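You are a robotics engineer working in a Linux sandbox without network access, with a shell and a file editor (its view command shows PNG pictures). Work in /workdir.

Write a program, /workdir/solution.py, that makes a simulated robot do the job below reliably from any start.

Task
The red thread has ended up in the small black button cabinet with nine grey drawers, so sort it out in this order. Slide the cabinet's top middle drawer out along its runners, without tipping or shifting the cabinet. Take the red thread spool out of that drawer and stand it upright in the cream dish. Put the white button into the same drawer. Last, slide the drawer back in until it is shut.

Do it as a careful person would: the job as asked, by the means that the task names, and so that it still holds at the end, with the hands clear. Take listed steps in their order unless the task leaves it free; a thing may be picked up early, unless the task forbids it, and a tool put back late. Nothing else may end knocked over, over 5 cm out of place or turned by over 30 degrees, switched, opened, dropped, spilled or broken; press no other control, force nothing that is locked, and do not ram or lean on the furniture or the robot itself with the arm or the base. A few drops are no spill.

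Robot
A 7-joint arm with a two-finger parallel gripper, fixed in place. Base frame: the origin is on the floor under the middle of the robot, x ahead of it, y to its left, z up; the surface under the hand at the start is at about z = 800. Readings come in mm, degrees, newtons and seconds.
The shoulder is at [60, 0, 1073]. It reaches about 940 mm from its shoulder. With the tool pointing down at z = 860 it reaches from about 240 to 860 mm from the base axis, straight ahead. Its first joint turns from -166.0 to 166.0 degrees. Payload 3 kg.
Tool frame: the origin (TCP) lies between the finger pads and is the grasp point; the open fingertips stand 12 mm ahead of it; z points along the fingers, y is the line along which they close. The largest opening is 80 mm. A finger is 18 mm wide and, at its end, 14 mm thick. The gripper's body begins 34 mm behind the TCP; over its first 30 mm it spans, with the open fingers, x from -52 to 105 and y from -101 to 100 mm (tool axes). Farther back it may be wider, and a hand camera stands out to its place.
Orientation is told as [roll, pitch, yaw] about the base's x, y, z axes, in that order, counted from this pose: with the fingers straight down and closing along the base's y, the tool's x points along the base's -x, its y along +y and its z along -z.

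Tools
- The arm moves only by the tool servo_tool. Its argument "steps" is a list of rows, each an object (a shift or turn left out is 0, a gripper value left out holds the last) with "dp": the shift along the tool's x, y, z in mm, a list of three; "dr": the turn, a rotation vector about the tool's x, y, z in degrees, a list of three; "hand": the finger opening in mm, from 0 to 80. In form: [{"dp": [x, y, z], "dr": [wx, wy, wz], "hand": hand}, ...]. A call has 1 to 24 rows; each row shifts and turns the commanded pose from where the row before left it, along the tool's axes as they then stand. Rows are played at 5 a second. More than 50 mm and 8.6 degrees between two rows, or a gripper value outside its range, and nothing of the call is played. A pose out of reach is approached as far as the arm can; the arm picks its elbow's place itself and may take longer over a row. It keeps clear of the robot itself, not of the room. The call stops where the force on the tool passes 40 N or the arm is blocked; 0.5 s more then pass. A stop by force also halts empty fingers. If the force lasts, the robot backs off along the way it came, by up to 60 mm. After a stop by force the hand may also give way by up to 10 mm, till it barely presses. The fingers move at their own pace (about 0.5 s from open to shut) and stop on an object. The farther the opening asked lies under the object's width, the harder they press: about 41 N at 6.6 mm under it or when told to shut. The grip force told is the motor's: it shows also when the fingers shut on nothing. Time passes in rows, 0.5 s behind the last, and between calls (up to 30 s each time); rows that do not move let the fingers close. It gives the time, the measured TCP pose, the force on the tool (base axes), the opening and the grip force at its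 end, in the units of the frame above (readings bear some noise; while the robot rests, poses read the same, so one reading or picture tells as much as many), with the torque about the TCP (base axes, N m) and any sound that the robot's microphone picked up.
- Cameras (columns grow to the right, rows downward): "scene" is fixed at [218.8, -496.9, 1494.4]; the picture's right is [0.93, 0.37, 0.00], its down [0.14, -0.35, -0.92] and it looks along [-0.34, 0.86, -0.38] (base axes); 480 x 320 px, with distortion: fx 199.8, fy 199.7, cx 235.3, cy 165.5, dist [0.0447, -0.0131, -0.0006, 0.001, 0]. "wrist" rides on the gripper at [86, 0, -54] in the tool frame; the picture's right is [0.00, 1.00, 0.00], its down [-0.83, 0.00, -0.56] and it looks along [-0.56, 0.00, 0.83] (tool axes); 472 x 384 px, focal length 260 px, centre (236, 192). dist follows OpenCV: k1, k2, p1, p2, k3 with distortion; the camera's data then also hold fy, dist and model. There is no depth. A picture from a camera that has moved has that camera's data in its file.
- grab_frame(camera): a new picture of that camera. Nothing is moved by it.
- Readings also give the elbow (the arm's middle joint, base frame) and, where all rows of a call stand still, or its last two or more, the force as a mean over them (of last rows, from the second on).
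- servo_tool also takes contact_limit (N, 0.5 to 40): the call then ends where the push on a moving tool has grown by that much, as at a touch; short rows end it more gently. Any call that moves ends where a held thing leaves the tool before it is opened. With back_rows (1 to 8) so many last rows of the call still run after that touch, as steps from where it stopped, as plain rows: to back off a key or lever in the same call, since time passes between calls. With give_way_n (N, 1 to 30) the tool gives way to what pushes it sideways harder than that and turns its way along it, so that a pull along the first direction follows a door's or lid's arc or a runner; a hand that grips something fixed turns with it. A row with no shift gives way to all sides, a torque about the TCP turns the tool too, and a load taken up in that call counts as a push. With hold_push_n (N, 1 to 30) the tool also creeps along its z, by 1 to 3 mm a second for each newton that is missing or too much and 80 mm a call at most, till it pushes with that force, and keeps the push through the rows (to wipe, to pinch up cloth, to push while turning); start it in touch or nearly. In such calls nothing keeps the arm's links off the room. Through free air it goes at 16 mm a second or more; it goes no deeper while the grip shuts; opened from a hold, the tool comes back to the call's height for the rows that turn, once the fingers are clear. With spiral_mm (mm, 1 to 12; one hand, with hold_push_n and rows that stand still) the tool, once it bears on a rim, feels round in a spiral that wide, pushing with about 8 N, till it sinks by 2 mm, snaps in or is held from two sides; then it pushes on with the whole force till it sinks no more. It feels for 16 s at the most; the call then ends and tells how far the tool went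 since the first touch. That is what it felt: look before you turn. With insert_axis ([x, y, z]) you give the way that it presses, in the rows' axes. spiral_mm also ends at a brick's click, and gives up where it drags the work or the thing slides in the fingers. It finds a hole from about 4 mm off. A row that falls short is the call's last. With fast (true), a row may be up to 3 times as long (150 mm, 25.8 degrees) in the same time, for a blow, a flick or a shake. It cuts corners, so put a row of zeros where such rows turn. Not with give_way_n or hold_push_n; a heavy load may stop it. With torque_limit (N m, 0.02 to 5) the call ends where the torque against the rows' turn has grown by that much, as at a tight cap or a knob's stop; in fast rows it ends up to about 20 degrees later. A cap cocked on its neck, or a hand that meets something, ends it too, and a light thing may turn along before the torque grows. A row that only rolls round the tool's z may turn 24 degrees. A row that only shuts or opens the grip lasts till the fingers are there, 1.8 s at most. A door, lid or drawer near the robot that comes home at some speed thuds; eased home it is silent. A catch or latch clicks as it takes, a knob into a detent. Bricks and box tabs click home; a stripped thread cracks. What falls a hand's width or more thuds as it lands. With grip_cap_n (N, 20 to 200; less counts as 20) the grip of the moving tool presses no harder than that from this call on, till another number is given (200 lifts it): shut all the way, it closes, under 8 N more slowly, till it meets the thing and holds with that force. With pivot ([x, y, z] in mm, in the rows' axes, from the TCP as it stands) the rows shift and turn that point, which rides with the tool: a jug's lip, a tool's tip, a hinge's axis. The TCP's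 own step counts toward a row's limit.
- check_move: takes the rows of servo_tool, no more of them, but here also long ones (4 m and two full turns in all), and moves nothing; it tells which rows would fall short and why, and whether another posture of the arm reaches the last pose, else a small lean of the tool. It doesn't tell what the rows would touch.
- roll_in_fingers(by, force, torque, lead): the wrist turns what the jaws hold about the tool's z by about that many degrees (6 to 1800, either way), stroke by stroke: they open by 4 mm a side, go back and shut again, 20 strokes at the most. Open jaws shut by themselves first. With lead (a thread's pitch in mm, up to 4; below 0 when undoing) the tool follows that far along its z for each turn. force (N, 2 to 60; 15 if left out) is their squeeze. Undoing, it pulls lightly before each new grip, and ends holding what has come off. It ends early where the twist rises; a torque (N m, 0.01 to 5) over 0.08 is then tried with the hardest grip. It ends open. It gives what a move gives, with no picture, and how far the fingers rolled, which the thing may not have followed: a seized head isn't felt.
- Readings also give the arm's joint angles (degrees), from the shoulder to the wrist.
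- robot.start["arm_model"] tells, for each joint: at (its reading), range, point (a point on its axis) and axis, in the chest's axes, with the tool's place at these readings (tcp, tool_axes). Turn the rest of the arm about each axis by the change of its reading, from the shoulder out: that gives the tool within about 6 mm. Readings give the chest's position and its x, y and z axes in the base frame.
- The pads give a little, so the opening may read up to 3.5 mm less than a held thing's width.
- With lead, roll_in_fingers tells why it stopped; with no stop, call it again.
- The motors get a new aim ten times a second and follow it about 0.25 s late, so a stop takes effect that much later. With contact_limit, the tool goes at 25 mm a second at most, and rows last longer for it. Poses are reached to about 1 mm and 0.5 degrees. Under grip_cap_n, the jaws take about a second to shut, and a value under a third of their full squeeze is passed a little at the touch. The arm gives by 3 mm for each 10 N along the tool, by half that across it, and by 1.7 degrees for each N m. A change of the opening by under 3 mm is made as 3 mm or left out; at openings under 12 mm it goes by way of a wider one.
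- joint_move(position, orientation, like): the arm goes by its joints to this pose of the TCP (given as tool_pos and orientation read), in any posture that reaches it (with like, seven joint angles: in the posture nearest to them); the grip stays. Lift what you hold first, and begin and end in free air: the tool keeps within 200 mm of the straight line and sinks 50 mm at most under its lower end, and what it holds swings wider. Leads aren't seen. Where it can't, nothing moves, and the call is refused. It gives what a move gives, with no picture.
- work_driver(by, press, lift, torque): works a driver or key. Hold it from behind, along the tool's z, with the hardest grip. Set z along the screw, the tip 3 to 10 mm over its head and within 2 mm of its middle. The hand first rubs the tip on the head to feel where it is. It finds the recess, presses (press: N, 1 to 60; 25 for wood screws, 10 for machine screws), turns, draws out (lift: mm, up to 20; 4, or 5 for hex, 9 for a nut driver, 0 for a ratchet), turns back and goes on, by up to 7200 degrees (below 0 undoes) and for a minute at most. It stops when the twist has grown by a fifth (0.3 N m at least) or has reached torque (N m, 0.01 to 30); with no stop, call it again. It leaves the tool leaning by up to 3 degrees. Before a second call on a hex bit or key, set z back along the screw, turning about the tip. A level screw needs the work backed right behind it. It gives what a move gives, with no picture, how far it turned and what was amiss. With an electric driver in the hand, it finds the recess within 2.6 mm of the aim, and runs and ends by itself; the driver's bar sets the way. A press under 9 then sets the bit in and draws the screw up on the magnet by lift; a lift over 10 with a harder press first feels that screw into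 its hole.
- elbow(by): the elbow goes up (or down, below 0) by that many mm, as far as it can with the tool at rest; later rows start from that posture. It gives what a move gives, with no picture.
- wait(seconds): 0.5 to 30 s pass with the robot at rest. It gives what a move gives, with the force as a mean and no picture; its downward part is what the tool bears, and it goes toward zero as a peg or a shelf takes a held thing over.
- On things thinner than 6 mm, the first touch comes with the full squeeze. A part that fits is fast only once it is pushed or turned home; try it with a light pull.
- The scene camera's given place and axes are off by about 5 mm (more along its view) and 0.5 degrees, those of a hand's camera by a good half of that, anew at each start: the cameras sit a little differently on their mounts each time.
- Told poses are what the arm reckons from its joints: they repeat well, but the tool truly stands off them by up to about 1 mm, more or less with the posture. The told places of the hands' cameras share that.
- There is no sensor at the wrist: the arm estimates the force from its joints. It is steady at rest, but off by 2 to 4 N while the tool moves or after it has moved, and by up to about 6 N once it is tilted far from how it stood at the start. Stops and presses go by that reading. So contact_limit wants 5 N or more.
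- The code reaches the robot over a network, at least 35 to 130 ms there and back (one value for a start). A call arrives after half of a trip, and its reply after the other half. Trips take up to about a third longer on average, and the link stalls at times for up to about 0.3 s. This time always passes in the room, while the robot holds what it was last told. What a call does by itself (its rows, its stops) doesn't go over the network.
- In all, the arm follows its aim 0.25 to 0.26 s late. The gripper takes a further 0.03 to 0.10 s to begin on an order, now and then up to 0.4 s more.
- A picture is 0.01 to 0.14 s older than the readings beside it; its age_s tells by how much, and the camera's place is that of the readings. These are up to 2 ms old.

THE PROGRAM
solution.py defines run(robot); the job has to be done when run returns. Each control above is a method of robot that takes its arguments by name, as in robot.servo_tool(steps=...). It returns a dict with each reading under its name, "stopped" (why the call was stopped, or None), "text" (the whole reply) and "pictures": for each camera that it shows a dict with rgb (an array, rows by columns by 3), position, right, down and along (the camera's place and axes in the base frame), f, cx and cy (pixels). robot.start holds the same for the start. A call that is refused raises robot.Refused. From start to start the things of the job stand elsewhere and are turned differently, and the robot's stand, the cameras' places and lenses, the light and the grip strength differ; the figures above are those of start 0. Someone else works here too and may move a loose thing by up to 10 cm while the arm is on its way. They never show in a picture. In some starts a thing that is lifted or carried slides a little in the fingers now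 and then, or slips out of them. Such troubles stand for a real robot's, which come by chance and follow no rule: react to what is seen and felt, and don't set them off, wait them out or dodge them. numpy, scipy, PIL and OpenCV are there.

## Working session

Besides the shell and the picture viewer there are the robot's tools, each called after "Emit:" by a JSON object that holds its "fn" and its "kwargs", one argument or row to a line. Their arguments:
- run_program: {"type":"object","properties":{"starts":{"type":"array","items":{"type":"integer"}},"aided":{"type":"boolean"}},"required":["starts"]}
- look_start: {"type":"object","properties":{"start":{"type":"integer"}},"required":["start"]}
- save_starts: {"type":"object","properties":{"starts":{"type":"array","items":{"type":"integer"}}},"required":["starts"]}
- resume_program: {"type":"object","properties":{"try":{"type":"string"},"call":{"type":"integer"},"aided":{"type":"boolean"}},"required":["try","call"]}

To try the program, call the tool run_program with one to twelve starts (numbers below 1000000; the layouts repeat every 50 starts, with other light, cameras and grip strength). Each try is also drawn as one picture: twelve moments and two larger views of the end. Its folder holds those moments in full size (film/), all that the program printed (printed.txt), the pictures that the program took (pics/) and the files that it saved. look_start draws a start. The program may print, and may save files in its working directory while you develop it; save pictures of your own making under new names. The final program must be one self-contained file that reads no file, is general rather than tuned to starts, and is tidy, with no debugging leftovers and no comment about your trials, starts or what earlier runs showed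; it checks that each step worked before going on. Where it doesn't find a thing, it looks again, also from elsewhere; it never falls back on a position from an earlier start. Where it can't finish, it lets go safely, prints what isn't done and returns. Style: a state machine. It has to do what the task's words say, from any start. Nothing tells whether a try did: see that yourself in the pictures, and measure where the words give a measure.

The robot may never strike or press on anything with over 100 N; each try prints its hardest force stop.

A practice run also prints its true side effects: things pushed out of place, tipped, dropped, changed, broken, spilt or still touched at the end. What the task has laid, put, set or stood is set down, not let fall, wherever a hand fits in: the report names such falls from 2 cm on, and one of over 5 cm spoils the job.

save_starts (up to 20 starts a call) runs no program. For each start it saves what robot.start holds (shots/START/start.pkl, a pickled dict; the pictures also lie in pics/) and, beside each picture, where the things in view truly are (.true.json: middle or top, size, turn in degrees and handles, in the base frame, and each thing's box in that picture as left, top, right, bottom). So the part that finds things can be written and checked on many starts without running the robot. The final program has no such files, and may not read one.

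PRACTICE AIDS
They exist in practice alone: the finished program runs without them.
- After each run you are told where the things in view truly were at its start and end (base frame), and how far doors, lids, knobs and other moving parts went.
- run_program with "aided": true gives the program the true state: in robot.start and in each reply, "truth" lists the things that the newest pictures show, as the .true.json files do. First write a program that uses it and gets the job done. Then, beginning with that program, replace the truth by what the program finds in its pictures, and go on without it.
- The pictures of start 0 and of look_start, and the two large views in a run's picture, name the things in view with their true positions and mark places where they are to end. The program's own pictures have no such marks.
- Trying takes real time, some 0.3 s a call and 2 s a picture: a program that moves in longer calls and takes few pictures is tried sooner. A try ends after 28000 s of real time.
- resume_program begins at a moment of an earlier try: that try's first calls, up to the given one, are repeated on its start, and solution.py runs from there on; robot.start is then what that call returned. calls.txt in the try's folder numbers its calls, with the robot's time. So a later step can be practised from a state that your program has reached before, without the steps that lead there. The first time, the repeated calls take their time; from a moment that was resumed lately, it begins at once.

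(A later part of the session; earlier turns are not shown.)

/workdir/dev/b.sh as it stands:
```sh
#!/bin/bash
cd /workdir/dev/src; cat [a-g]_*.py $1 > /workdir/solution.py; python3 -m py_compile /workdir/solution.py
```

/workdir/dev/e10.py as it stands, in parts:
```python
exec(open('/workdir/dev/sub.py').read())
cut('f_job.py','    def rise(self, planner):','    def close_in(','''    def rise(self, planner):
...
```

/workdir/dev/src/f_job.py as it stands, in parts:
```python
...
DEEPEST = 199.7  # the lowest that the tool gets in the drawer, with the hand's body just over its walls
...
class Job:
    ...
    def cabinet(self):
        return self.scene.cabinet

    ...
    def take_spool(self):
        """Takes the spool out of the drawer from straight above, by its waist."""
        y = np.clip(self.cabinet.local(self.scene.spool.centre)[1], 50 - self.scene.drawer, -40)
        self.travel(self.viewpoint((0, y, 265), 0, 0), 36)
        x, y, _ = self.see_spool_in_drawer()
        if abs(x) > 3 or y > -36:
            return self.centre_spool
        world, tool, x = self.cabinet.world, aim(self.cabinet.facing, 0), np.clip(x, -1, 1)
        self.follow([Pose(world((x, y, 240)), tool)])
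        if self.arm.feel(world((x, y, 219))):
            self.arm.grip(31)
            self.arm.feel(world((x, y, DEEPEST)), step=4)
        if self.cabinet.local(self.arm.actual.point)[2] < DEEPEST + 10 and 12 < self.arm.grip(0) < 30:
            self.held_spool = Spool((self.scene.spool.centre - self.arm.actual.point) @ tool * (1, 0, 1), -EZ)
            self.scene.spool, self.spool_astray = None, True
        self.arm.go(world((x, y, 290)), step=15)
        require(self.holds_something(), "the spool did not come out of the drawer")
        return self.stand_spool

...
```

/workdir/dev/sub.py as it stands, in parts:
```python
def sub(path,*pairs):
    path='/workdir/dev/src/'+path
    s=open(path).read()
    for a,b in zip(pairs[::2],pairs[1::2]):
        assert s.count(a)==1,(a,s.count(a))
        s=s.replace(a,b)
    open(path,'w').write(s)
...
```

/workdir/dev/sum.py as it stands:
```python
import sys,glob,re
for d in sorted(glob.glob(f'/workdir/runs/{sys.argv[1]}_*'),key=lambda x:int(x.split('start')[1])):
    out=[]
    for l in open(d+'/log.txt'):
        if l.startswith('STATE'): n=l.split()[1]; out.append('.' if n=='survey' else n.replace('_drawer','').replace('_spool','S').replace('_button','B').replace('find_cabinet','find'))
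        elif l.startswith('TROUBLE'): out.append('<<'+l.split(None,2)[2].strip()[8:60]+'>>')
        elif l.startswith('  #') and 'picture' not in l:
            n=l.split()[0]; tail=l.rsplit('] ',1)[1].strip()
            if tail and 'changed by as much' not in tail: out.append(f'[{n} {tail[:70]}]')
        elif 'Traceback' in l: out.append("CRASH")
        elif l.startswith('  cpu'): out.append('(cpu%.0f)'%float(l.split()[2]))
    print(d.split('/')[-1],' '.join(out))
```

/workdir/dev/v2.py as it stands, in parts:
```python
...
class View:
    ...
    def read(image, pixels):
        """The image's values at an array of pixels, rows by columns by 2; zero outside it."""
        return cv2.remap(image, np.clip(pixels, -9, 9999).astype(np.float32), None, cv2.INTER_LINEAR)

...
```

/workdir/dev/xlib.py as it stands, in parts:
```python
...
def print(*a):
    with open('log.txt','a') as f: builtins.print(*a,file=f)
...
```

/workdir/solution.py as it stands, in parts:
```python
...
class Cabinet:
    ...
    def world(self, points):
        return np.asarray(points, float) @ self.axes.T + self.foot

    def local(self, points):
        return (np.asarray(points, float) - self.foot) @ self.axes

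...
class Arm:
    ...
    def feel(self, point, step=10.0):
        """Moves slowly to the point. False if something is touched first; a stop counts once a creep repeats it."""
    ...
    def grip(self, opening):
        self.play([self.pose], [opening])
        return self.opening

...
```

```bash
cd /workdir; cat dev/src/a_base.py dev/src/d_arm.py; sed -n 300,352p dev/src/f_job.py
```

```text
"""Opens the top middle drawer, stands the red spool in the dish, puts the white button in and shuts the drawer.

All things are found with the hand camera. The job is a state machine (class Job): after each step it surveys
the scene and chooses the next step by what it sees, so a step that went wrong is simply met again.
"""
import copy
import itertools
from collections import Counter, namedtuple
from contextlib import suppress
from dataclasses import dataclass, field, replace

import cv2
import numpy as np
from scipy.optimize import least_squares, minimize
from scipy.spatial.transform import Rotation

EX, EY, EZ = np.eye(3)
FINGERS_DOWN = np.diag([-1.0, 1.0, -1.0])

# Sizes of the things, in mm. Cabinet axes: x to the right, y into it, z up, from the foot of its face.
CABINET_HALF, CABINET_DEPTH, CABINET_HEIGHT = 150.0, 160.0, 240.0
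COLUMNS, ROWS = (-98.7, 0.0, 98.7), (39.9, 118.6, 197.3)
FRONT_HALF_WIDTH, FRONT_HALF_HEIGHT, FRONT_SET_BACK = 45.5, 35.5, 1.4
HANDLE_HALF, HANDLE_OUT, HANDLE_RISE = 28.0, 26.0, 5.7
DRAWER_WALL, DRAWER_FLOOR, DRAWER_RIM, DRAWER_TRAVEL = 2.2, 166.7, 232.8, 115.0
DISH_RADIUS, DISH_HEIGHT, DISH_FLOOR, DISH_FLAT = 55.0, 26.0, 6.5, 31.0
SPOOL_RADIUS, SPOOL_HEIGHT, THREAD_RADIUS, FLANGE = 14.0, 43.0, 12.3, 5.7
BUTTON_RADIUS, BUTTON_HEIGHT = 10.75, 4.0
BASKET_HEIGHT, BASKET_FLARE = 135.0, 22.0
SURFACE_GUESS = 800.0

TOUCH = 5.0          # the push that counts as a touch, in N
NEEDS = (12, 7, 3)   # the gaps that the hand tries to keep, in turn
FOREARM_GAP = 20.0   # the gap that the forearm keeps
STAND_OFF = 60.0     # from this far back along the fingers it closes in on a thing
FREE_HEIGHT = 330.0  # this high over the surface, hand and load clear all things

NOTHING = np.zeros((0, 3))
UPRIGHT = SPOOL_HEIGHT / 2 * EZ

Pose = namedtuple("Pose", "point tool")
Hold = namedtuple("Hold", "tilt point")
Spool = namedtuple("Spool", "centre axis")
Floor = namedtuple("Floor", "middle reach")


def vec(*values):
    return np.array(values, float)


def unit(v):
    return v / np.maximum(np.linalg.norm(v, axis=-1, keepdims=True), 1e-9)


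def turn(axis, degrees):
    return Rotation.from_euler(axis, degrees, degrees=True).as_matrix()


def aim(heading, tilt):
    """Tool axes with the camera facing along the heading and the fingers leaning that way by tilt."""
    return turn("z", heading) @ turn("y", -tilt) @ FINGERS_DOWN


def tilt_of(down):
    """The tilt at which a direction, given in tool axes, points down."""
    return np.degrees(np.arctan2(down[0], down[2]))


def bearing(v):
    return np.degrees(np.arctan2(v[1], v[0]))


def backed(pose, by):
    return Pose(pose.point - by * pose.tool[:, 2], pose.tool)


def grid(*axes):
    return np.stack(np.meshgrid(*axes, indexing="ij"), -1).reshape(-1, len(axes))


def drawer_box(out):
    return (-FRONT_HALF_WIDTH, -out, ROWS[2] - FRONT_HALF_HEIGHT), (FRONT_HALF_WIDTH, 0, DRAWER_RIM)


class Cabinet:
    """The cabinet's place; converts between its axes and the base frame."""

    def __init__(self, x, y, z, yaw):
        self.place = vec(x, y, z, yaw)
        self.foot = vec(x, y, z)
        self.axes = turn("z", yaw)
        self.facing = 90.0 + yaw

    def world(self, points):
        return np.asarray(points, float) @ self.axes.T + self.foot

    def local(self, points):
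        return (np.asarray(points, float) - self.foot) @ self.axes

    def corners(self, box):
        return self.world(grid(*zip(*box)))


# ---------------------------------------------------------------- the arm

DETOURS = ((-160, -100, 380), (-340, -20, 220), (-160, -200, 230))  # free places behind the shoulder, counted from it


def twist(start, end):
    return Rotation.from_matrix(start.T @ end).as_rotvec(degrees=True)


def between(start, end, step, swing):
    """Poses from start (left out) to end, at most step mm and swing degrees apart."""
    shift, spin = end.point - start.point, twist(start.tool, end.tool)
    count = int(np.ceil(max(np.linalg.norm(shift) / step, np.linalg.norm(spin) / swing, 1e-6)))
    return [Pose(start.point + share * shift, start.tool @ Rotation.from_rotvec(share * spin, degrees=True).as_matrix())
            for share in np.arange(1, count + 1) / count]


class Linkage:
    """The arm's joints, to foresee the postures that a move leads through."""

    def __init__(self, start):
        model, chest, axes = start["arm_model"], vec(*start["chest position"]), np.array(start["chest axes"])
        self.at, self.range = vec(*model["at"]), np.array(model["range"]) + (4, -4)
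        self.range[3, 1], self.range[4] = 165, (-120, 120)  # the elbow stays off the body, the wrist doesn't flip
        self.points, self.axes = chest + model["point"] @ axes, unit(model["axis"] @ axes)
        self.pose = Pose(chest + model["tcp"] @ axes, (model["tool_axes"] @ axes).T)

    def frames(self, joints):
        """A point and the axis of each joint, and the tool's pose."""
        spin, shift, points, axes = np.eye(3), np.zeros(3), [], []
        turns = Rotation.from_rotvec(self.axes * (joints - self.at)[:, None], degrees=True).as_matrix()
        for point, axis, joint in zip(self.points, self.axes, turns):
            points.append(spin @ point + shift)
            axes.append(spin @ axis)
            spin, shift = spin @ joint, shift + spin @ (point - joint @ point)
        return np.array(points), np.array(axes), Pose(spin @ self.pose.point + shift, spin @ self.pose.tool)

    def step(self, joints, goal):
        """The nearest joints that give a pose close by, or None where the arm would not get there."""
        for _ in range(4):
            points, axes, pose = self.frames(joints)
            spin = np.radians(pose.tool @ twist(pose.tool, goal.tool))
            miss = np.concatenate([(goal.point - pose.point) / 300, spin])
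            if np.linalg.norm(miss) < 0.003:
                return joints if np.all((joints > self.range[:, 0]) & (joints < self.range[:, 1])) else None
            rates = np.hstack([np.cross(axes, pose.point - points) / 300, axes])
            joints = joints + np.degrees(rates @ np.linalg.solve(rates.T @ rates + 1e-3 * np.eye(6), miss))
        return None

    def stiff_tool(self, joints, point):
        """The tool's axes once shoulder and elbow alone have brought it to the point."""
        for _ in range(20):
            points, axes, pose = self.frames(joints)
            rates = np.cross(axes, pose.point - points) * (np.arange(7) < 4)[:, None]
            joints = joints + np.degrees(np.linalg.pinv(rates.T) @ (point - pose.point) / 3)
        return pose.tool

    def forearm(self, joints):
        """Balls that cover the forearm and the wrist joints: their middles and radii."""
        points, axes, _ = self.frames(joints)
        aside, back, radii = vec((0, 45, 82, 90, 90, 0, 0), (0, 0, 0, 60, 120, 220, 300), (52, 56, 56, 38, 38, 62, 62))
        return points[5] + np.outer(aside, axes[5]) - np.outer(back, axes[4]), radii


class Arm:
    """Keeps the commanded pose and the newest readings, and turns poses into rows."""

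    def __init__(self, robot):
        self.robot, self.linkage = robot, Linkage(robot.start)
        self.mount_errors, self.touched = [], False
        self.note(robot.start)
        self.pose = self.actual
        self.look()

    def note(self, reply):
        self.actual = Pose(vec(*reply["tool_pos"]), turn("xyz", reply["orientation"]) @ FINGERS_DOWN)
        self.joints, self.opening = vec(*reply["joint angles"]), reply["opening"]

    def play(self, poses, openings, **limits):
        """Plays one row for each pose. False if the robot stopped or fell short on the way."""
        for first in range(0, len(poses), 24):
            rows = []
            for pose, opening in list(zip(poses, openings))[first:first + 24]:
                rows.append({"dp": ((pose.point - self.pose.point) @ self.pose.tool).tolist(),
                             "dr": twist(self.pose.tool, pose.tool).tolist()})
                if opening is not None:
                    rows[-1]["hand"] = float(opening)
                self.pose = pose
            reply = self.robot.servo_tool(steps=rows, **limits)
            self.note(reply)
            self.touched = "force" in (reply["stopped"] or "")
            if reply["stopped"] or "out of reach" in reply["text"]:
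                self.pose = self.actual
                return False
        return True

    def go(self, point, tool=None, opening=None, step=45.0, **limits):
        poses = between(self.pose, Pose(point, self.pose.tool if tool is None else tool), step, 8.0)
        return self.play(poses, [opening] * len(poses), **limits)

    def shift(self, by, **options):
        return self.go(self.pose.point + by, **options)

    def feel(self, point, step=10.0):
        """Moves slowly to the point. False if something is touched first; a stop counts once a creep repeats it."""
        for _ in range(4):
            if self.go(point, step=step, contact_limit=TOUCH):
                return True
            rest = point - self.pose.point
            creep = unit(rest) * min(np.linalg.norm(rest), 4)
            if not self.touched or not self.shift(creep, step=0.7, contact_limit=TOUCH):
                break
        return False

    def grip(self, opening):
        self.play([self.pose], [opening])
        return self.opening

    def swing(self, pose, plain=True):
        """Goes through free air to the pose, in the plain posture with the elbow up, or else in the nearest one."""
        angles = Rotation.from_matrix(pose.tool @ FINGERS_DOWN).as_euler("xyz", degrees=True)
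        azimuth = bearing(pose.point - self.linkage.points[0])
        like = [azimuth, -25, 0, 120, 0, 90, (azimuth - angles[2] + 225) % 360 - 225] if plain else self.joints.tolist()
        self.note(self.robot.joint_move(position=pose.point.tolist(), orientation=angles.tolist(), like=like))
        self.pose = self.actual

    def swing_round(self, pose):
        """Swings to the pose; a forearm that lies behind the robot's own mast is first drawn in past it."""
        for detour in DETOURS:
            with suppress(self.robot.Refused):
                return self.swing(pose)
            with suppress(self.robot.Refused):
                self.swing(Pose(self.linkage.points[0] + detour, aim(90, 0)), plain=False)
        self.swing(pose)

    def look(self):
        """A new view. The first ones with open fingers also tell how the camera sits on its mount."""
        self.pose = self.actual  # rows are relative, so the reckoned pose drifts unless it is set right at rest
        picture = self.robot.grab_frame(camera="wrist")["pictures"]["wrist"]
        if self.opening > 60 and len(self.mount_errors) < 7:
            error = find_mount_error(View(picture, *self.actual, self.opening, np.zeros(3)))
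            self.mount_errors += [] if error is None else [error]
        return View(picture, *self.actual, self.opening, np.median(self.mount_errors or [np.zeros(3)], 0))


        on_top = abs(self.touch_down(pose)) < 4
        if on_top:
            self.arm.shift(-2 * EZ, step=0.7)
            self.arm.shift(slide, step=2)
        self.back_out()
        return on_top

    def back_out(self):
        self.arm.shift(6 * EZ)
        self.arm.go(*backed(self.arm.pose, STAND_OFF - 5), step=20)

    def let_go(self, opening):
        self.arm.grip(opening)
        self.held_spool = self.held_button = None
        self.arm.go(*backed(self.arm.pose, STAND_OFF), step=20)

    def grip_handle(self):
        def pose():
            point = (0, -self.scene.drawer - 16, ROWS[2] + HANDLE_RISE)
            return Pose(self.cabinet.world(point), aim(self.cabinet.facing, 35))

        self.travel(backed(pose(), STAND_OFF), 68)
        require(self.look()[1], "the cabinet was not seen in its place")
        self.close_in(pose(), 4)
        if not 50 < self.arm.grip(0) < 60:
            self.let_go(68)
            raise Trouble("the fingers missed the handle")

    def push_drawer(self, to):
        """Eases the drawer in by its handle, bearing down on it so that the light cabinet stays put."""
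        self.grip_handle()
        inward, way = self.cabinet.axes[:, 1], self.scene.drawer - to
        self.arm.shift(-2 * EZ)
        if self.arm.shift(max(way - 7, 0) * inward - 3.5 * EZ, step=4.5):
            self.arm.shift(min(way, 7) * inward, step=0.35)
        self.scene.drawer = max(to, 0)
        self.let_go(68)

    def grip_spool(self, pose, way, opening, axis):
        """Goes along the way, sees that the spool is still there and lifts it; the axis is to point up later."""
        spool = self.scene.spool
        self.follow(way, opening)
        view = self.arm.look()
        require(SpoolPatch(view, redness(view), spool.centre).agreement(spool) > 0.5, "the spool has moved")
        self.close_in(pose, 11)
        if not 12 < self.arm.grip(0) < 30:
            self.let_go(opening)
            raise Trouble("the spool was not gripped")
        point, tool = self.arm.actual
        self.held_spool, self.scene.spool = Spool((spool.centre - point) @ tool, axis @ tool), None
        self.back_out()
        require(self.holds_something(), "the spool slipped out")
```

```bash
cd /workdir; cat > dev/slipstat.py <<'E'
import glob,re,pickle,os,numpy as np,collections
rows=[]
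for d in sorted(glob.glob('runs/*_start*')):
    p=d+'/log.txt'
    if not os.path.exists(p): continue
    L=open(p).read().split('\n')
    st=None; prev=None
    for i,l in enumerate(L):
        if l.startswith('STATE'): st=l.split()[1]
        if 'left the tool' in l:
            m=re.search(r'op ([\d.]+)',prev or '')
            print(d,st,'prev op',m and m.group(1), l.split('F [')[0][:60])
        if l.startswith('  #') and ' op ' in l: prev=l
    # take_spool grips
    st=None
    for i,l in enumerate(L):
        if l.startswith('STATE'): st=l.split()[1]
        if st=='take_spool' and i+1<len(L) and (L[i+1].startswith('STATE') or L[i+1].startswith('TROUBLE')) and l.startswith('  #'):
            m=re.search(r'op ([\d.]+)',L[i-1]); 
            if m: rows.append((d,float(m.group(1))))
c=collections.Counter(round(o) for d,o in rows if int(d[5:8])>=20); print(sorted(c.items()))
E
python3 dev/slipstat.py
```

```text
runs/013_start22 park_button prev op 20.2   #14 servo 21.3 [230.3, 454.2, 1130.4] [0, 0, 70] 
runs/022_start41 park_button prev op 0.0   #20 servo 27.1 [350.2, 476.5, 822.2] [0, -20, 60] 
runs/028_start161 put_button prev op 20.3   #102 servo 157.1 [279.2, 528.8, 1076.1] [0, 0, 90] 
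runs/040_start1077 pick_button prev op 20.0   #17 servo 26.8 [187.6, 637.9, 867.6] [0, -31, 89] 
runs/042_start185 take_spool prev op 28.0   #53 servo 71.8 [230.5, 556.6, 1090.7] [0, 0, 90] 
[(17, 69), (27, 1), (28, 1)]
```

```bash
cd /workdir; cat > dev/slipstat2.py <<'E'
import glob,re,pickle,os,numpy as np,collections
for d in sorted(glob.glob('runs/*_start*')):
    p=d+'/log.txt'
    if not os.path.exists(p) or int(d[5:8])<20: continue
    L=open(p).read().split('\n')
    st=None; cab=None
    for i,l in enumerate(L):
        if l.startswith('STATE'): st=l.split()[1]
        if 'SEEN cab' in l: cab=eval(re.search(r'cab (\[.*?\])',l).group(1))
        if st=='take_spool' and i+1<len(L) and (L[i+1].startswith('STATE') or L[i+1].startswith('TROUBLE')) and l.startswith('  #'):
            m=re.search(r'op ([\d.]+)',L[i-1]); 
            if m:
                pos=eval(re.search(r'(\[.*?\])',L[i-1]).group(1)); F=re.search(r'F (\[.*?\])',L[i-1]).group(1)
                print(d[5:],m.group(1),'z',pos[2],'cabz',cab[2],'F',F,'STOP' if 'stopped' in L[i-2] else '')
E
python3 dev/slipstat2.py | sort -k4 -n
```

```text
025_start150 16.8 z 998.3 cabz 799.6 F [1.8, 1.9, 0.7] 
020_start24 16.8 z 998.4 cabz 799.7 F [1.1, 0.6, 2.1] 
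020_start32 16.8 z 998.4 cabz 799.5 F [0.5, -0.3, 0.0] 
023_start38 16.8 z 998.4 cabz 799.8 F [-1.6, -1.7, 1.0] 
020_start26 16.7 z 998.6 cabz 800.6 F [0.6, 0.5, 0.7] 
021_start38 16.8 z 998.6 cabz 799.7 F [-0.1, -1.4, 0.8] 
040_start1077 16.8 z 998.6 cabz 799.7 F [0.3, 0.3, 0.9] 
042_start187 16.8 z 998.6 cabz 800.7 F [-0.4, 1.4, 0.4] 
028_start161 16.8 z 998.8 cabz 800.0 F [-0.4, 0.2, 1.3] 
035_start222 16.8 z 998.8 cabz 801.3 F [-1.2, 0.3, -0.3] 
040_start261 16.7 z 998.8 cabz 800.2 F [1.5, 0.8, -1.9] 
022_start38 16.8 z 998.9 cabz 799.9 F [-1.0, -0.1, 0.9] 
025_start133 16.8 z 998.9 cabz 799.8 F [2.1, -0.5, 2.0] 
025_start139 16.8 z 998.9 cabz 800.6 F [-0.4, -0.1, 0.9] 
026_start146 16.8 z 998.9 cabz 800.9 F [-0.8, -1.2, 1.3] 
034_start171 16.7 z 998.9 cabz 799.4 F [-2.0, -0.5, 2.2] 
035_start270 16.7 z 998.9 cabz 800.6 F [-0.8, 0.9, -0.1] 
023_start42 16.9 z 999.0 cabz 799.9 F [0.1, -0.4, -0.6] 
025_start146 16.8 z 999.0 cabz 800.6 F [-0.2, -1.6, 1.4] 
025_start147 16.7 z 999.0 cabz 800.4 F [-0.6, 0.3, 0.9] 
034_start175 16.8 z 999.0 cabz 799.8 F [1.2, -0.3, 0.5] 
040_start280 16.8 z 999.0 cabz 800.3 F [0.9, -0.6, 1.6] 
042_start177 16.8 z 999.0 cabz 801.5 F [-0.6, 0.7, 0.2] 
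042_start178 16.8 z 999.0 cabz 800.7 F [1.0, -0.1, -0.9] 
040_start227 16.8 z 999.1 cabz 800.8 F [-0.2, 2.7, 0.2] 
020_start28 16.8 z 999.2 cabz 799.2 F [-0.2, -0.2, 0.0] 
035_start261 16.7 z 999.2 cabz 800.3 F [-0.5, -0.9, -1.8] 
035_start322 16.8 z 999.2 cabz 799.9 F [0.4, 0.6, 0.3] 
020_start29 16.8 z 999.3 cabz 800.0 F [-0.4, -0.1, -1.0] 
025_start140 16.8 z 999.3 cabz 799.7 F [-0.6, 0.0, 0.1] 
034_start168 16.8 z 999.3 cabz 800.6 F [1.2, 1.2, 0.4] 
042_start183 16.8 z 999.3 cabz 801.2 F [0.9, -0.2, 1.2] 
022_start39 16.7 z 999.4 cabz 800.7 F [-3.0, 0.3, 2.1] 
023_start44 16.8 z 999.4 cabz 800.4 F [-1.3, 0.5, 1.0] 
028_start155 16.8 z 999.4 cabz 800.4 F [1.0, -0.2, 2.2] 
034_start166 16.8 z 999.4 cabz 799.7 F [-1.6, 1.2, -0.9] 
034_start170 16.7 z 999.4 cabz 800.7 F [0.8, -0.3, 1.7] 
040_start205 16.6 z 999.4 cabz 799.6 F [0.0, 1.2, 0.7] 
042_start181 16.8 z 999.4 cabz 800.3 F [0.0, 0.5, 1.3] 
025_start141 16.6 z 999.5 cabz 800.5 F [-0.3, 1.5, 0.4] 
025_start152 16.7 z 999.5 cabz 800.7 F [-0.4, 0.1, 2.1] 
034_start211 16.8 z 999.5 cabz 800.7 F [-0.9, 1.3, 2.0] 
020_start21 16.7 z 999.6 cabz 799.9 F [-0.5, 1.8, 0.6] 
021_start33 16.9 z 999.6 cabz 801.3 F [0.2, 0.8, -0.8] 
025_start134 16.9 z 999.6 cabz 799.9 F [0.5, 1.6, -1.2] 
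035_start271 16.7 z 999.6 cabz 800.9 F [-0.2, -1.2, 1.3] 
042_start180 16.8 z 999.6 cabz 799.0 F [-0.8, 1.2, -1.0] 
042_start186 16.8 z 999.6 cabz 799.9 F [-0.7, -0.3, 0.8] 
021_start34 16.8 z 999.7 cabz 800.4 F [0.4, -0.3, 2.6] 
021_start36 16.6 z 999.7 cabz 800.7 F [1.8, 0.5, 0.6] 
022_start40 16.6 z 999.7 cabz 800.4 F [-0.5, -0.3, 1.5] 
034_start167 16.6 z 999.7 cabz 800.2 F [0.0, -1.5, 1.1] 
034_start173 16.8 z 999.7 cabz 801.6 F [-1.9, 1.0, -0.4] 
025_start148 16.8 z 999.8 cabz 800.6 F [-1.0, 2.0, 2.7] 
034_start169 16.8 z 999.8 cabz 800.4 F [-0.5, -0.9, 1.1] 
035_start272 16.6 z 999.8 cabz 800.9 F [-0.5, -0.8, 0.4] 
025_start136 16.8 z 999.9 cabz 799.1 F [-1.0, -0.7, 1.3] 
042_start182 16.8 z 999.9 cabz 799.8 F [0.7, 0.5, 0.0] 
020_start30 16.8 z 1000.0 cabz 799.9 F [0.1, -1.5, 2.0] 
022_start41 16.8 z 1000.0 cabz 800.9 F [-0.5, 0.5, 1.7] 
040_start217 16.8 z 1000.0 cabz 800.4 F [-0.6, -1.1, 3.3] 
042_start179 16.6 z 1000.0 cabz 800.9 F [-0.8, -1.0, 2.0] 
020_start31 16.8 z 1000.1 cabz 800.8 F [-0.4, -0.1, 1.4] 
026_start148 16.8 z 1000.1 cabz 800.8 F [0.3, -0.4, 2.5] 
042_start184 16.8 z 1000.1 cabz 800.1 F [-0.1, -1.4, 1.2] 
035_start172 16.8 z 1000.2 cabz 800.3 F [-0.9, -0.2, 1.1] 
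034_start174 16.6 z 1000.3 cabz 801.2 F [-0.4, 1.2, 0.6] 
042_start176 16.9 z 1000.5 cabz 800.7 F [-1.3, 1.5, 0.6] 
025_start149 16.8 z 1000.7 cabz 799.5 F [0.7, 0.5, 1.8] 
042_start185 28.0 z 1000.8 cabz 800.7 F [-1.2, 1.0, 2.2] 
034_start165 27.2 z 1002.2 cabz 802.0 F [-0.5, 1.2, 2.0] 
```

```bash
cd /workdir; cat dev/sub.py; python3 - <<'E'
exec(open('/workdir/dev/sub.py').read())
sub('/workdir/dev/src/f_job.py',
'''            self.arm.grip(31)
            self.arm.feel(world((x, y, DEEPEST)), step=4)
        if self.cabinet.local(self.arm.actual.point)[2] < DEEPEST + 10 and 12 < self.arm.grip(0) < 30:
''',
'''            for height in (DEEPEST, DEEPEST - 1.5, DEEPEST - 3):  # lower each time that the pads meet the top flange
                self.arm.grip(31)
                is_free = self.arm.feel(world((x, y, height)), step=4)
                is_down = self.cabinet.local(self.arm.actual.point)[2] < DEEPEST + 10
                if not is_down or self.arm.grip(0) < 24 or not is_free:
                    break
        if 12 < self.arm.opening < 30:
''')
E
dev/b.sh hooks.py; awk 'length>120' dev/src/[a-g]_*.py; grep -n "def take_spool" -A26 solution.py
```

```text
def sub(path,*pairs):
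    path='/workdir/dev/src/'+path
    s=open(path).read()
    for a,b in zip(pairs[::2],pairs[1::2]):
        assert s.count(a)==1,(a,s.count(a))
        s=s.replace(a,b)
    open(path,'w').write(s)
def cut(path,start,end,new):
    path='/workdir/dev/src/'+path
    s=open(path).read(); assert s.count(start)==1,start
    a=s.index(start); b=s.index(end,a+1) if end else len(s)
    open(path,'w').write(s[:a]+new+s[b:])
1251:    def take_spool(self):
1252-        """Takes the spool out of the drawer from straight above, by its waist."""
1253-        y = np.clip(self.cabinet.local(self.scene.spool.centre)[1], 50 - self.scene.drawer, -40)
1254-        self.travel(self.viewpoint((0, y, 265), 0, 0), 36)
1255-        x, y, _ = self.see_spool_in_drawer()
1256-        if abs(x) > 3 or y > -36:
1257-            return self.centre_spool
1258-        world, tool, x = self.cabinet.world, aim(self.cabinet.facing, 0), np.clip(x, -1, 1)
1259-        self.follow([Pose(world((x, y, 240)), tool)])
1260-        if self.arm.feel(world((x, y, 219))):
1261-            self.arm.grip(31)
1262-            self.arm.feel(world((x, y, DEEPEST)), step=4)
1263-        if self.cabinet.local(self.arm.actual.point)[2] < DEEPEST + 10 and 12 < self.arm.grip(0) < 30:
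1264-            self.held_spool = Spool((self.scene.spool.centre - self.arm.actual.point) @ tool * (1, 0, 1), -EZ)
1265-            self.scene.spool, self.spool_astray = None, True
1266-        self.arm.go(world((x, y, 290)), step=15)
1267-        require(self.holds_something(), "the spool did not come out of the drawer")
1268-        return self.stand_spool
1269-
1270-    def stand_spool(self):
1271-        """Stands the held spool in the dish; where this grip doesn't allow that, it is put down for a new one."""
1272-        tilt = abs(standing_hold(self.held_spool).tilt)
1273-        landing = tilt < 70 and self.dish_landing(self.held_spool, NEEDS if 8 < tilt < 40 else NEEDS[:2])
1274-        if not landing:
1275-            return self.park_spool
1276-        pose, way = landing
1277-        self.follow(way)Traceback (most recent call last):
  File "<stdin>", line 2, in <module>
  File "<string>", line 3, in sub
FileNotFoundError: [Errno 2] No such file or directory: '/workdir/dev/src//workdir/dev/src/f_job.py'
```

```bash
cd /workdir; python3 - <<'E'
exec(open('/workdir/dev/sub.py').read())
sub('f_job.py',
'''            self.arm.grip(31)
            self.arm.feel(world((x, y, DEEPEST)), step=4)
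        if self.cabinet.local(self.arm.actual.point)[2] < DEEPEST + 10 and 12 < self.arm.grip(0) < 30:
''',
'''            for height in (DEEPEST, DEEPEST - 1.5, DEEPEST - 3):  # lower each time that the pads meet the top flange
                self.arm.grip(31)
                is_free = self.arm.feel(world((x, y, height)), step=4)
                is_down = self.cabinet.local(self.arm.actual.point)[2] < DEEPEST + 10
                if not is_down or self.arm.grip(0) < 24 or not is_free:
                    break
        if 12 < self.arm.opening < 30:
''')
E
dev/b.sh hooks.py; awk 'length>120' dev/src/[a-g]_*.py; grep -n "def take_spool" -A24 solution.py
```

```text
1251:    def take_spool(self):
1252-        """Takes the spool out of the drawer from straight above, by its waist."""
1253-        y = np.clip(self.cabinet.local(self.scene.spool.centre)[1], 50 - self.scene.drawer, -40)
1254-        self.travel(self.viewpoint((0, y, 265), 0, 0), 36)
1255-        x, y, _ = self.see_spool_in_drawer()
1256-        if abs(x) > 3 or y > -36:
1257-            return self.centre_spool
1258-        world, tool, x = self.cabinet.world, aim(self.cabinet.facing, 0), np.clip(x, -1, 1)
1259-        self.follow([Pose(world((x, y, 240)), tool)])
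1260-        if self.arm.feel(world((x, y, 219))):
1261-            for height in (DEEPEST, DEEPEST - 1.5, DEEPEST - 3):  # lower each time that the pads meet the top flange
1262-                self.arm.grip(31)
1263-                is_free = self.arm.feel(world((x, y, height)), step=4)
1264-                is_down = self.cabinet.local(self.arm.actual.point)[2] < DEEPEST + 10
1265-                if not is_down or self.arm.grip(0) < 24 or not is_free:
1266-                    break
1267-        if 12 < self.arm.opening < 30:
1268-            self.held_spool = Spool((self.scene.spool.centre - self.arm.actual.point) @ tool * (1, 0, 1), -EZ)
1269-            self.scene.spool, self.spool_astray = None, True
1270-        self.arm.go(world((x, y, 290)), step=15)
1271-        require(self.holds_something(), "the spool did not come out of the drawer")
1272-        return self.stand_spool
1273-
1274-    def stand_spool(self):
1275-        """Stands the held spool in the dish; where this grip doesn't allow that, it is put down for a new one."""
```

Emit:
{"fn": "run_program", "kwargs": {
  "starts": [185,165]
}}

```text
start 185: the program ran to its end; ended at 158 s after 118 calls; force stops 0; side effects: none; picture: runs/043_start185/film.png
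truly, at the start (base frame, mm): top centre drawer of the button cabinet middle [230.0, 668.0, 987.0], slid to 0.0 (shut 0.0, open 115.0); button dish top [271.0, 369.0, 806.0], turned -89.0 degrees; button middle [213.0, 500.0, 802.0], turned -161.0 degrees; top left drawer of the button cabinet middle [131.0, 668.0, 987.0], slid to 0.0 (shut 0.0, open 115.0); top right drawer of the button cabinet middle [329.0, 668.0, 987.0], slid to 0.0 (shut 0.0, open 115.0)
truly, at the end (base frame, mm): top centre drawer of the button cabinet middle [230.0, 670.0, 987.0], slid to 0.1 (shut 0.0, open 115.0); thread spool middle [271.0, 367.0, 828.0], turned -119.0 degrees; button dish top [271.0, 369.0, 806.0], turned -89.0 degrees; top right drawer of the button cabinet middle [329.0, 670.0, 987.0], slid to 0.0 (shut 0.0, open 115.0); top left drawer of the button cabinet middle [132.0, 670.0, 987.0], slid to 0.0 (shut 0.0, open 115.0); button dish middle [271.0, 369.0, 813.0], turned -89.0 degrees; middle centre drawer of the button cabinet middle [230.0, 670.0, 908.0], slid to 0.0 (shut 0.0, open 115.0); button cabinet middle [230.0, 677.0, 920.0], turned -90.0 degrees; middle right drawer of the button cabinet middle [329.0, 670.0, 908.0], slid to 0.0 (shut 0.0, open 115.0); middle left drawer of the button cabinet middle [132.0, 670.0, 908.0], slid to 0.0 (shut 0.0, open 115.0); bottom centre drawer of the button cabinet middle [230.0, 670.0, 830.0], slid to 0.0 (shut 0.0, open 115.0); button middle [450.0, 370.0, 802.0], turned -90.0 degrees; bottom right drawer of the button cabinet middle [329.0, 670.0, 830.0], slid to 0.0 (shut 0.0, open 115.0); bottom left drawer of the button cabinet middle [132.0, 670.0, 830.0], slid to 0.0 (shut 0.0, open 115.0)
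truly, parts that move: top centre drawer of the button cabinet slides from 0 (shut) to 115 (open) mm: 0 at the start, 0 to 109.7 on the way, 0.1 at the end; top left drawer of the button cabinet slides from 0 (shut) to 115 (open) mm: 0 at the start, 0 to 0 on the way, 0 at the end; top right drawer of the button cabinet slides from 0 (shut) to 115 (open) mm: 0 at the start, 0 to 0 on the way, 0 at the end; middle centre drawer of the button cabinet slides from 0 (shut) to 115 (open) mm: 0 at the start, 0 to 0 on the way, 0 at the end; middle right drawer of the button cabinet slides from 0 (shut) to 115 (open) mm: 0 at the start, 0 to 0 on the way, 0 at the end; middle left drawer of the button cabinet slides from 0 (shut) to 115 (open) mm: 0 at the start, 0 to 0 on the way, 0 at the end; bottom centre drawer of the button cabinet slides from 0 (shut) to 115 (open) mm: 0 at the start, 0 to 0 on the way, 0 at the end; bottom right drawer of the button cabinet slides from 0 (shut) to 115 (open) mm: 0 at the start, 0 to 0 on the way, 0 at the end
Done: the spool stands in the dish, the white button is in the drawer, and the drawer is shut.

start 165: the program ran to its end; ended at 152 s after 116 calls; force stops 0; side effects: none; picture: runs/043_start165/film.png
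truly, at the start (base frame, mm): top centre drawer of the button cabinet middle [230.0, 668.0, 987.0], slid to 0.0 (shut 0.0, open 115.0); button dish top [239.0, 434.0, 806.0], turned 169.0 degrees; button middle [302.0, 339.0, 802.0], turned 31.0 degrees
truly, at the end (base frame, mm): top centre drawer of the button cabinet middle [233.0, 668.0, 987.0], slid to 0.0 (shut 0.0, open 115.0); thread spool middle [238.0, 434.0, 828.0], turned -55.0 degrees; button dish top [239.0, 434.0, 806.0], turned 169.0 degrees; top right drawer of the button cabinet middle [331.0, 668.0, 987.0], slid to 0.0 (shut 0.0, open 115.0); top left drawer of the button cabinet middle [134.0, 668.0, 987.0], slid to 0.0 (shut 0.0, open 115.0); button dish middle [239.0, 434.0, 813.0], turned 169.0 degrees; middle centre drawer of the button cabinet middle [233.0, 668.0, 908.0], slid to 0.0 (shut 0.0, open 115.0); button cabinet middle [233.0, 674.0, 920.0], turned -90.0 degrees; middle right drawer of the button cabinet middle [331.0, 668.0, 908.0], slid to 0.0 (shut 0.0, open 115.0); middle left drawer of the button cabinet middle [134.0, 668.0, 908.0], slid to 0.0 (shut 0.0, open 115.0); bottom centre drawer of the button cabinet middle [233.0, 668.0, 830.0], slid to 0.0 (shut 0.0, open 115.0); button middle [450.0, 370.0, 802.0], turned -90.0 degrees; bottom right drawer of the button cabinet middle [331.0, 668.0, 830.0], slid to 0.0 (shut 0.0, open 115.0); bottom left drawer of the button cabinet middle [134.0, 668.0, 830.0], slid to 0.0 (shut 0.0, open 115.0)
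truly, parts that move: top centre drawer of the button cabinet slides from 0 (shut) to 115 (open) mm: 0 at the start, 0 to 107.3 on the way, 0 at the end; top left drawer of the button cabinet slides from 0 (shut) to 115 (open) mm: 0 at the start, 0 to 0 on the way, 0 at the end; top right drawer of the button cabinet slides from 0 (shut) to 115 (open) mm: 0 at the start, 0 to 0 on the way, 0 at the end; middle centre drawer of the button cabinet slides from 0 (shut) to 115 (open) mm: 0 at the start, 0 to 0 on the way, 0 at the end; middle left drawer of the button cabinet slides from 0 (shut) to 115 (open) mm: 0 at the start, 0 to 0 on the way, 0 at the end; middle right drawer of the button cabinet slides from 0 (shut) to 115 (open) mm: 0 at the start, 0 to 0 on the way, 0 at the end; bottom centre drawer of the button cabinet slides from 0 (shut) to 115 (open) mm: 0 at the start, 0 to 0 on the way, 0 at the end; bottom left drawer of the button cabinet slides from 0 (shut) to 115 (open) mm: 0 at the start, 0 to 0 on the way, 0 at the end
Done: the spool stands in the dish, the white button is in the drawer, and the drawer is shut.
```

```bash
cd /workdir; for s in 185 165; do grep -A14 "STATE take_spool" runs/043_start$s/log.txt | cut -c1-170; done; python3 dev/sum.py 043
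```

```text
STATE take_spool
  #60 servo 81.6 [228.4, 554.8, 1065.8] [0, 0, 90] F [0.2, 1.0, 1.8] op 35.8 q [48, 6, 26, 112, -3, 62, -15] 
  #61 picture 
  #62 servo 82.5 [230.4, 557.6, 1040.2] [0, 0, 90] F [-0.3, 1.9, 1.4] op 35.8 q [48, 8, 26, 114, -4, 59, -14] 
  #63 servo 83.9 [230.4, 557.2, 1019.1] [0, 0, 90] F [-0.6, 1.9, 1.8] op 35.8 q [49, 10, 25, 115, -5, 56, -14] 
  #64 servo 84.9 [230.4, 557.1, 1019.2] [0, 0, 90] F [-0.7, 2.0, 1.8] op 30.7 q [49, 10, 25, 115, -5, 56, -14] 
  #65 servo 86.5 [230.0, 557.0, 999.8] [0, 0, 90] F [0.6, -0.1, 1.0] op 30.7 q [49, 11, 25, 116, -6, 53, -13] 
  #66 servo 87.5 [230.0, 557.0, 999.7] [0, 0, 90] F [0.6, -0.1, 1.1] op 16.8 q [49, 11, 25, 116, -6, 53, -13] 
  #67 servo 89.5 [230.0, 556.3, 1090.0] [0, 0, 90] F [-1.8, 0.5, -0.3] op 16.8 q [48, 6, 26, 110, -3, 66, -16] 
STATE stand_spool
  #68 servo 91.2 [271.8, 367.2, 1128.8] [0, 0, 60] F [-1.2, 1.9, -0.2] op 16.8 q [44, -25, 15, 135, 6, 69, -6] 
  #69 servo 93.0 [272.6, 368.9, 899.1] [0, 0, 60] F [-1.4, 0.3, 2.0] op 16.8 q [41, -3, 19, 152, 2, 31, -2] 
  #70 picture 
  #71 servo 93.9 [270.7, 368.2, 872.1] [0, 0, 60] F [-0.7, 1.7, 1.2] op 16.8 q [41, 2, 19, 152, -1, 26, 1] 
  #72 servo 95.4 [270.9, 368.0, 847.8] [0, 0, 60] F [-0.2, 0.0, 1.0] op 16.8 q [41, 6, 18, 152, -5, 22, 4] 
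STATE take_spool
  #24 servo 34.0 [230.5, 551.8, 1065.9] [0, 0, 90] F [0.0, 0.0, 0.2] op 35.6 q [34, 7, 40, 112, -5, 63, -14] 
  #25 picture 
  #26 servo 34.9 [231.9, 550.0, 1041.1] [0, 0, 90] F [-1.0, 0.1, -0.4] op 35.6 q [34, 8, 40, 115, -6, 59, -13] 
  #27 servo 36.2 [232.0, 550.3, 1019.9] [0, 0, 90] F [-0.6, 1.4, 1.0] op 35.6 q [34, 10, 40, 116, -8, 56, -12] 
  #28 servo 37.0 [232.1, 550.2, 1019.8] [0, 0, 90] F [0.0, -0.2, 1.7] op 30.8 q [34, 10, 40, 117, -7, 56, -12] 
  #29 servo 38.5 [231.7, 550.2, 1000.0] [0, 0, 90] F [-0.6, 1.5, 0.1] op 30.8 q [35, 12, 39, 118, -9, 53, -11] 
  #30 servo 39.5 [231.7, 550.1, 1000.0] [0, 0, 90] F [-0.7, 1.5, 0.1] op 16.8 q [35, 12, 39, 118, -9, 53, -11] 
  #31 servo 41.4 [232.1, 549.6, 1091.3] [0, 0, 90] F [0.4, 0.4, -1.6] op 16.8 q [33, 5, 40, 111, -3, 65, -15] 
STATE stand_spool
STATE park_spool
  #32 servo 43.2 [161.2, 372.9, 1129.8] [0, 0, 75] F [0.4, 1.3, -0.6] op 16.8 q [36, -37, 32, 140, 19, 74, -18] 
  #33 servo 44.9 [162.2, 373.5, 893.1] [0, 0, 75] F [-1.5, 0.2, 0.0] op 16.8 q [30, -10, 48, 158, 15, 30, -11] 
  #34 servo 45.7 [161.7, 373.6, 865.8] [0, 0, 75] F [1.1, 1.8, -0.1] op 16.8 q [26, -3, 50, 159, 6, 24, -4] 
  #35 servo 47.2 [162.0, 374.0, 841.1] [0, 0, 75] F [1.3, 1.0, -0.4] op 16.8 q [25, 4, 48, 158, -10, 19, 7] 
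043_start165 find . pull spread . takeS standS parkS pickS standS . pickB <<'the button was not gripped')>> . pickB putB . shut [#111 heard: thud] .
043_start185 find . pickB <<'the button was not gripped')>> . pickB parkB . pull spread . takeS standS . pickB putB . shut [#113 heard: thud] .
```

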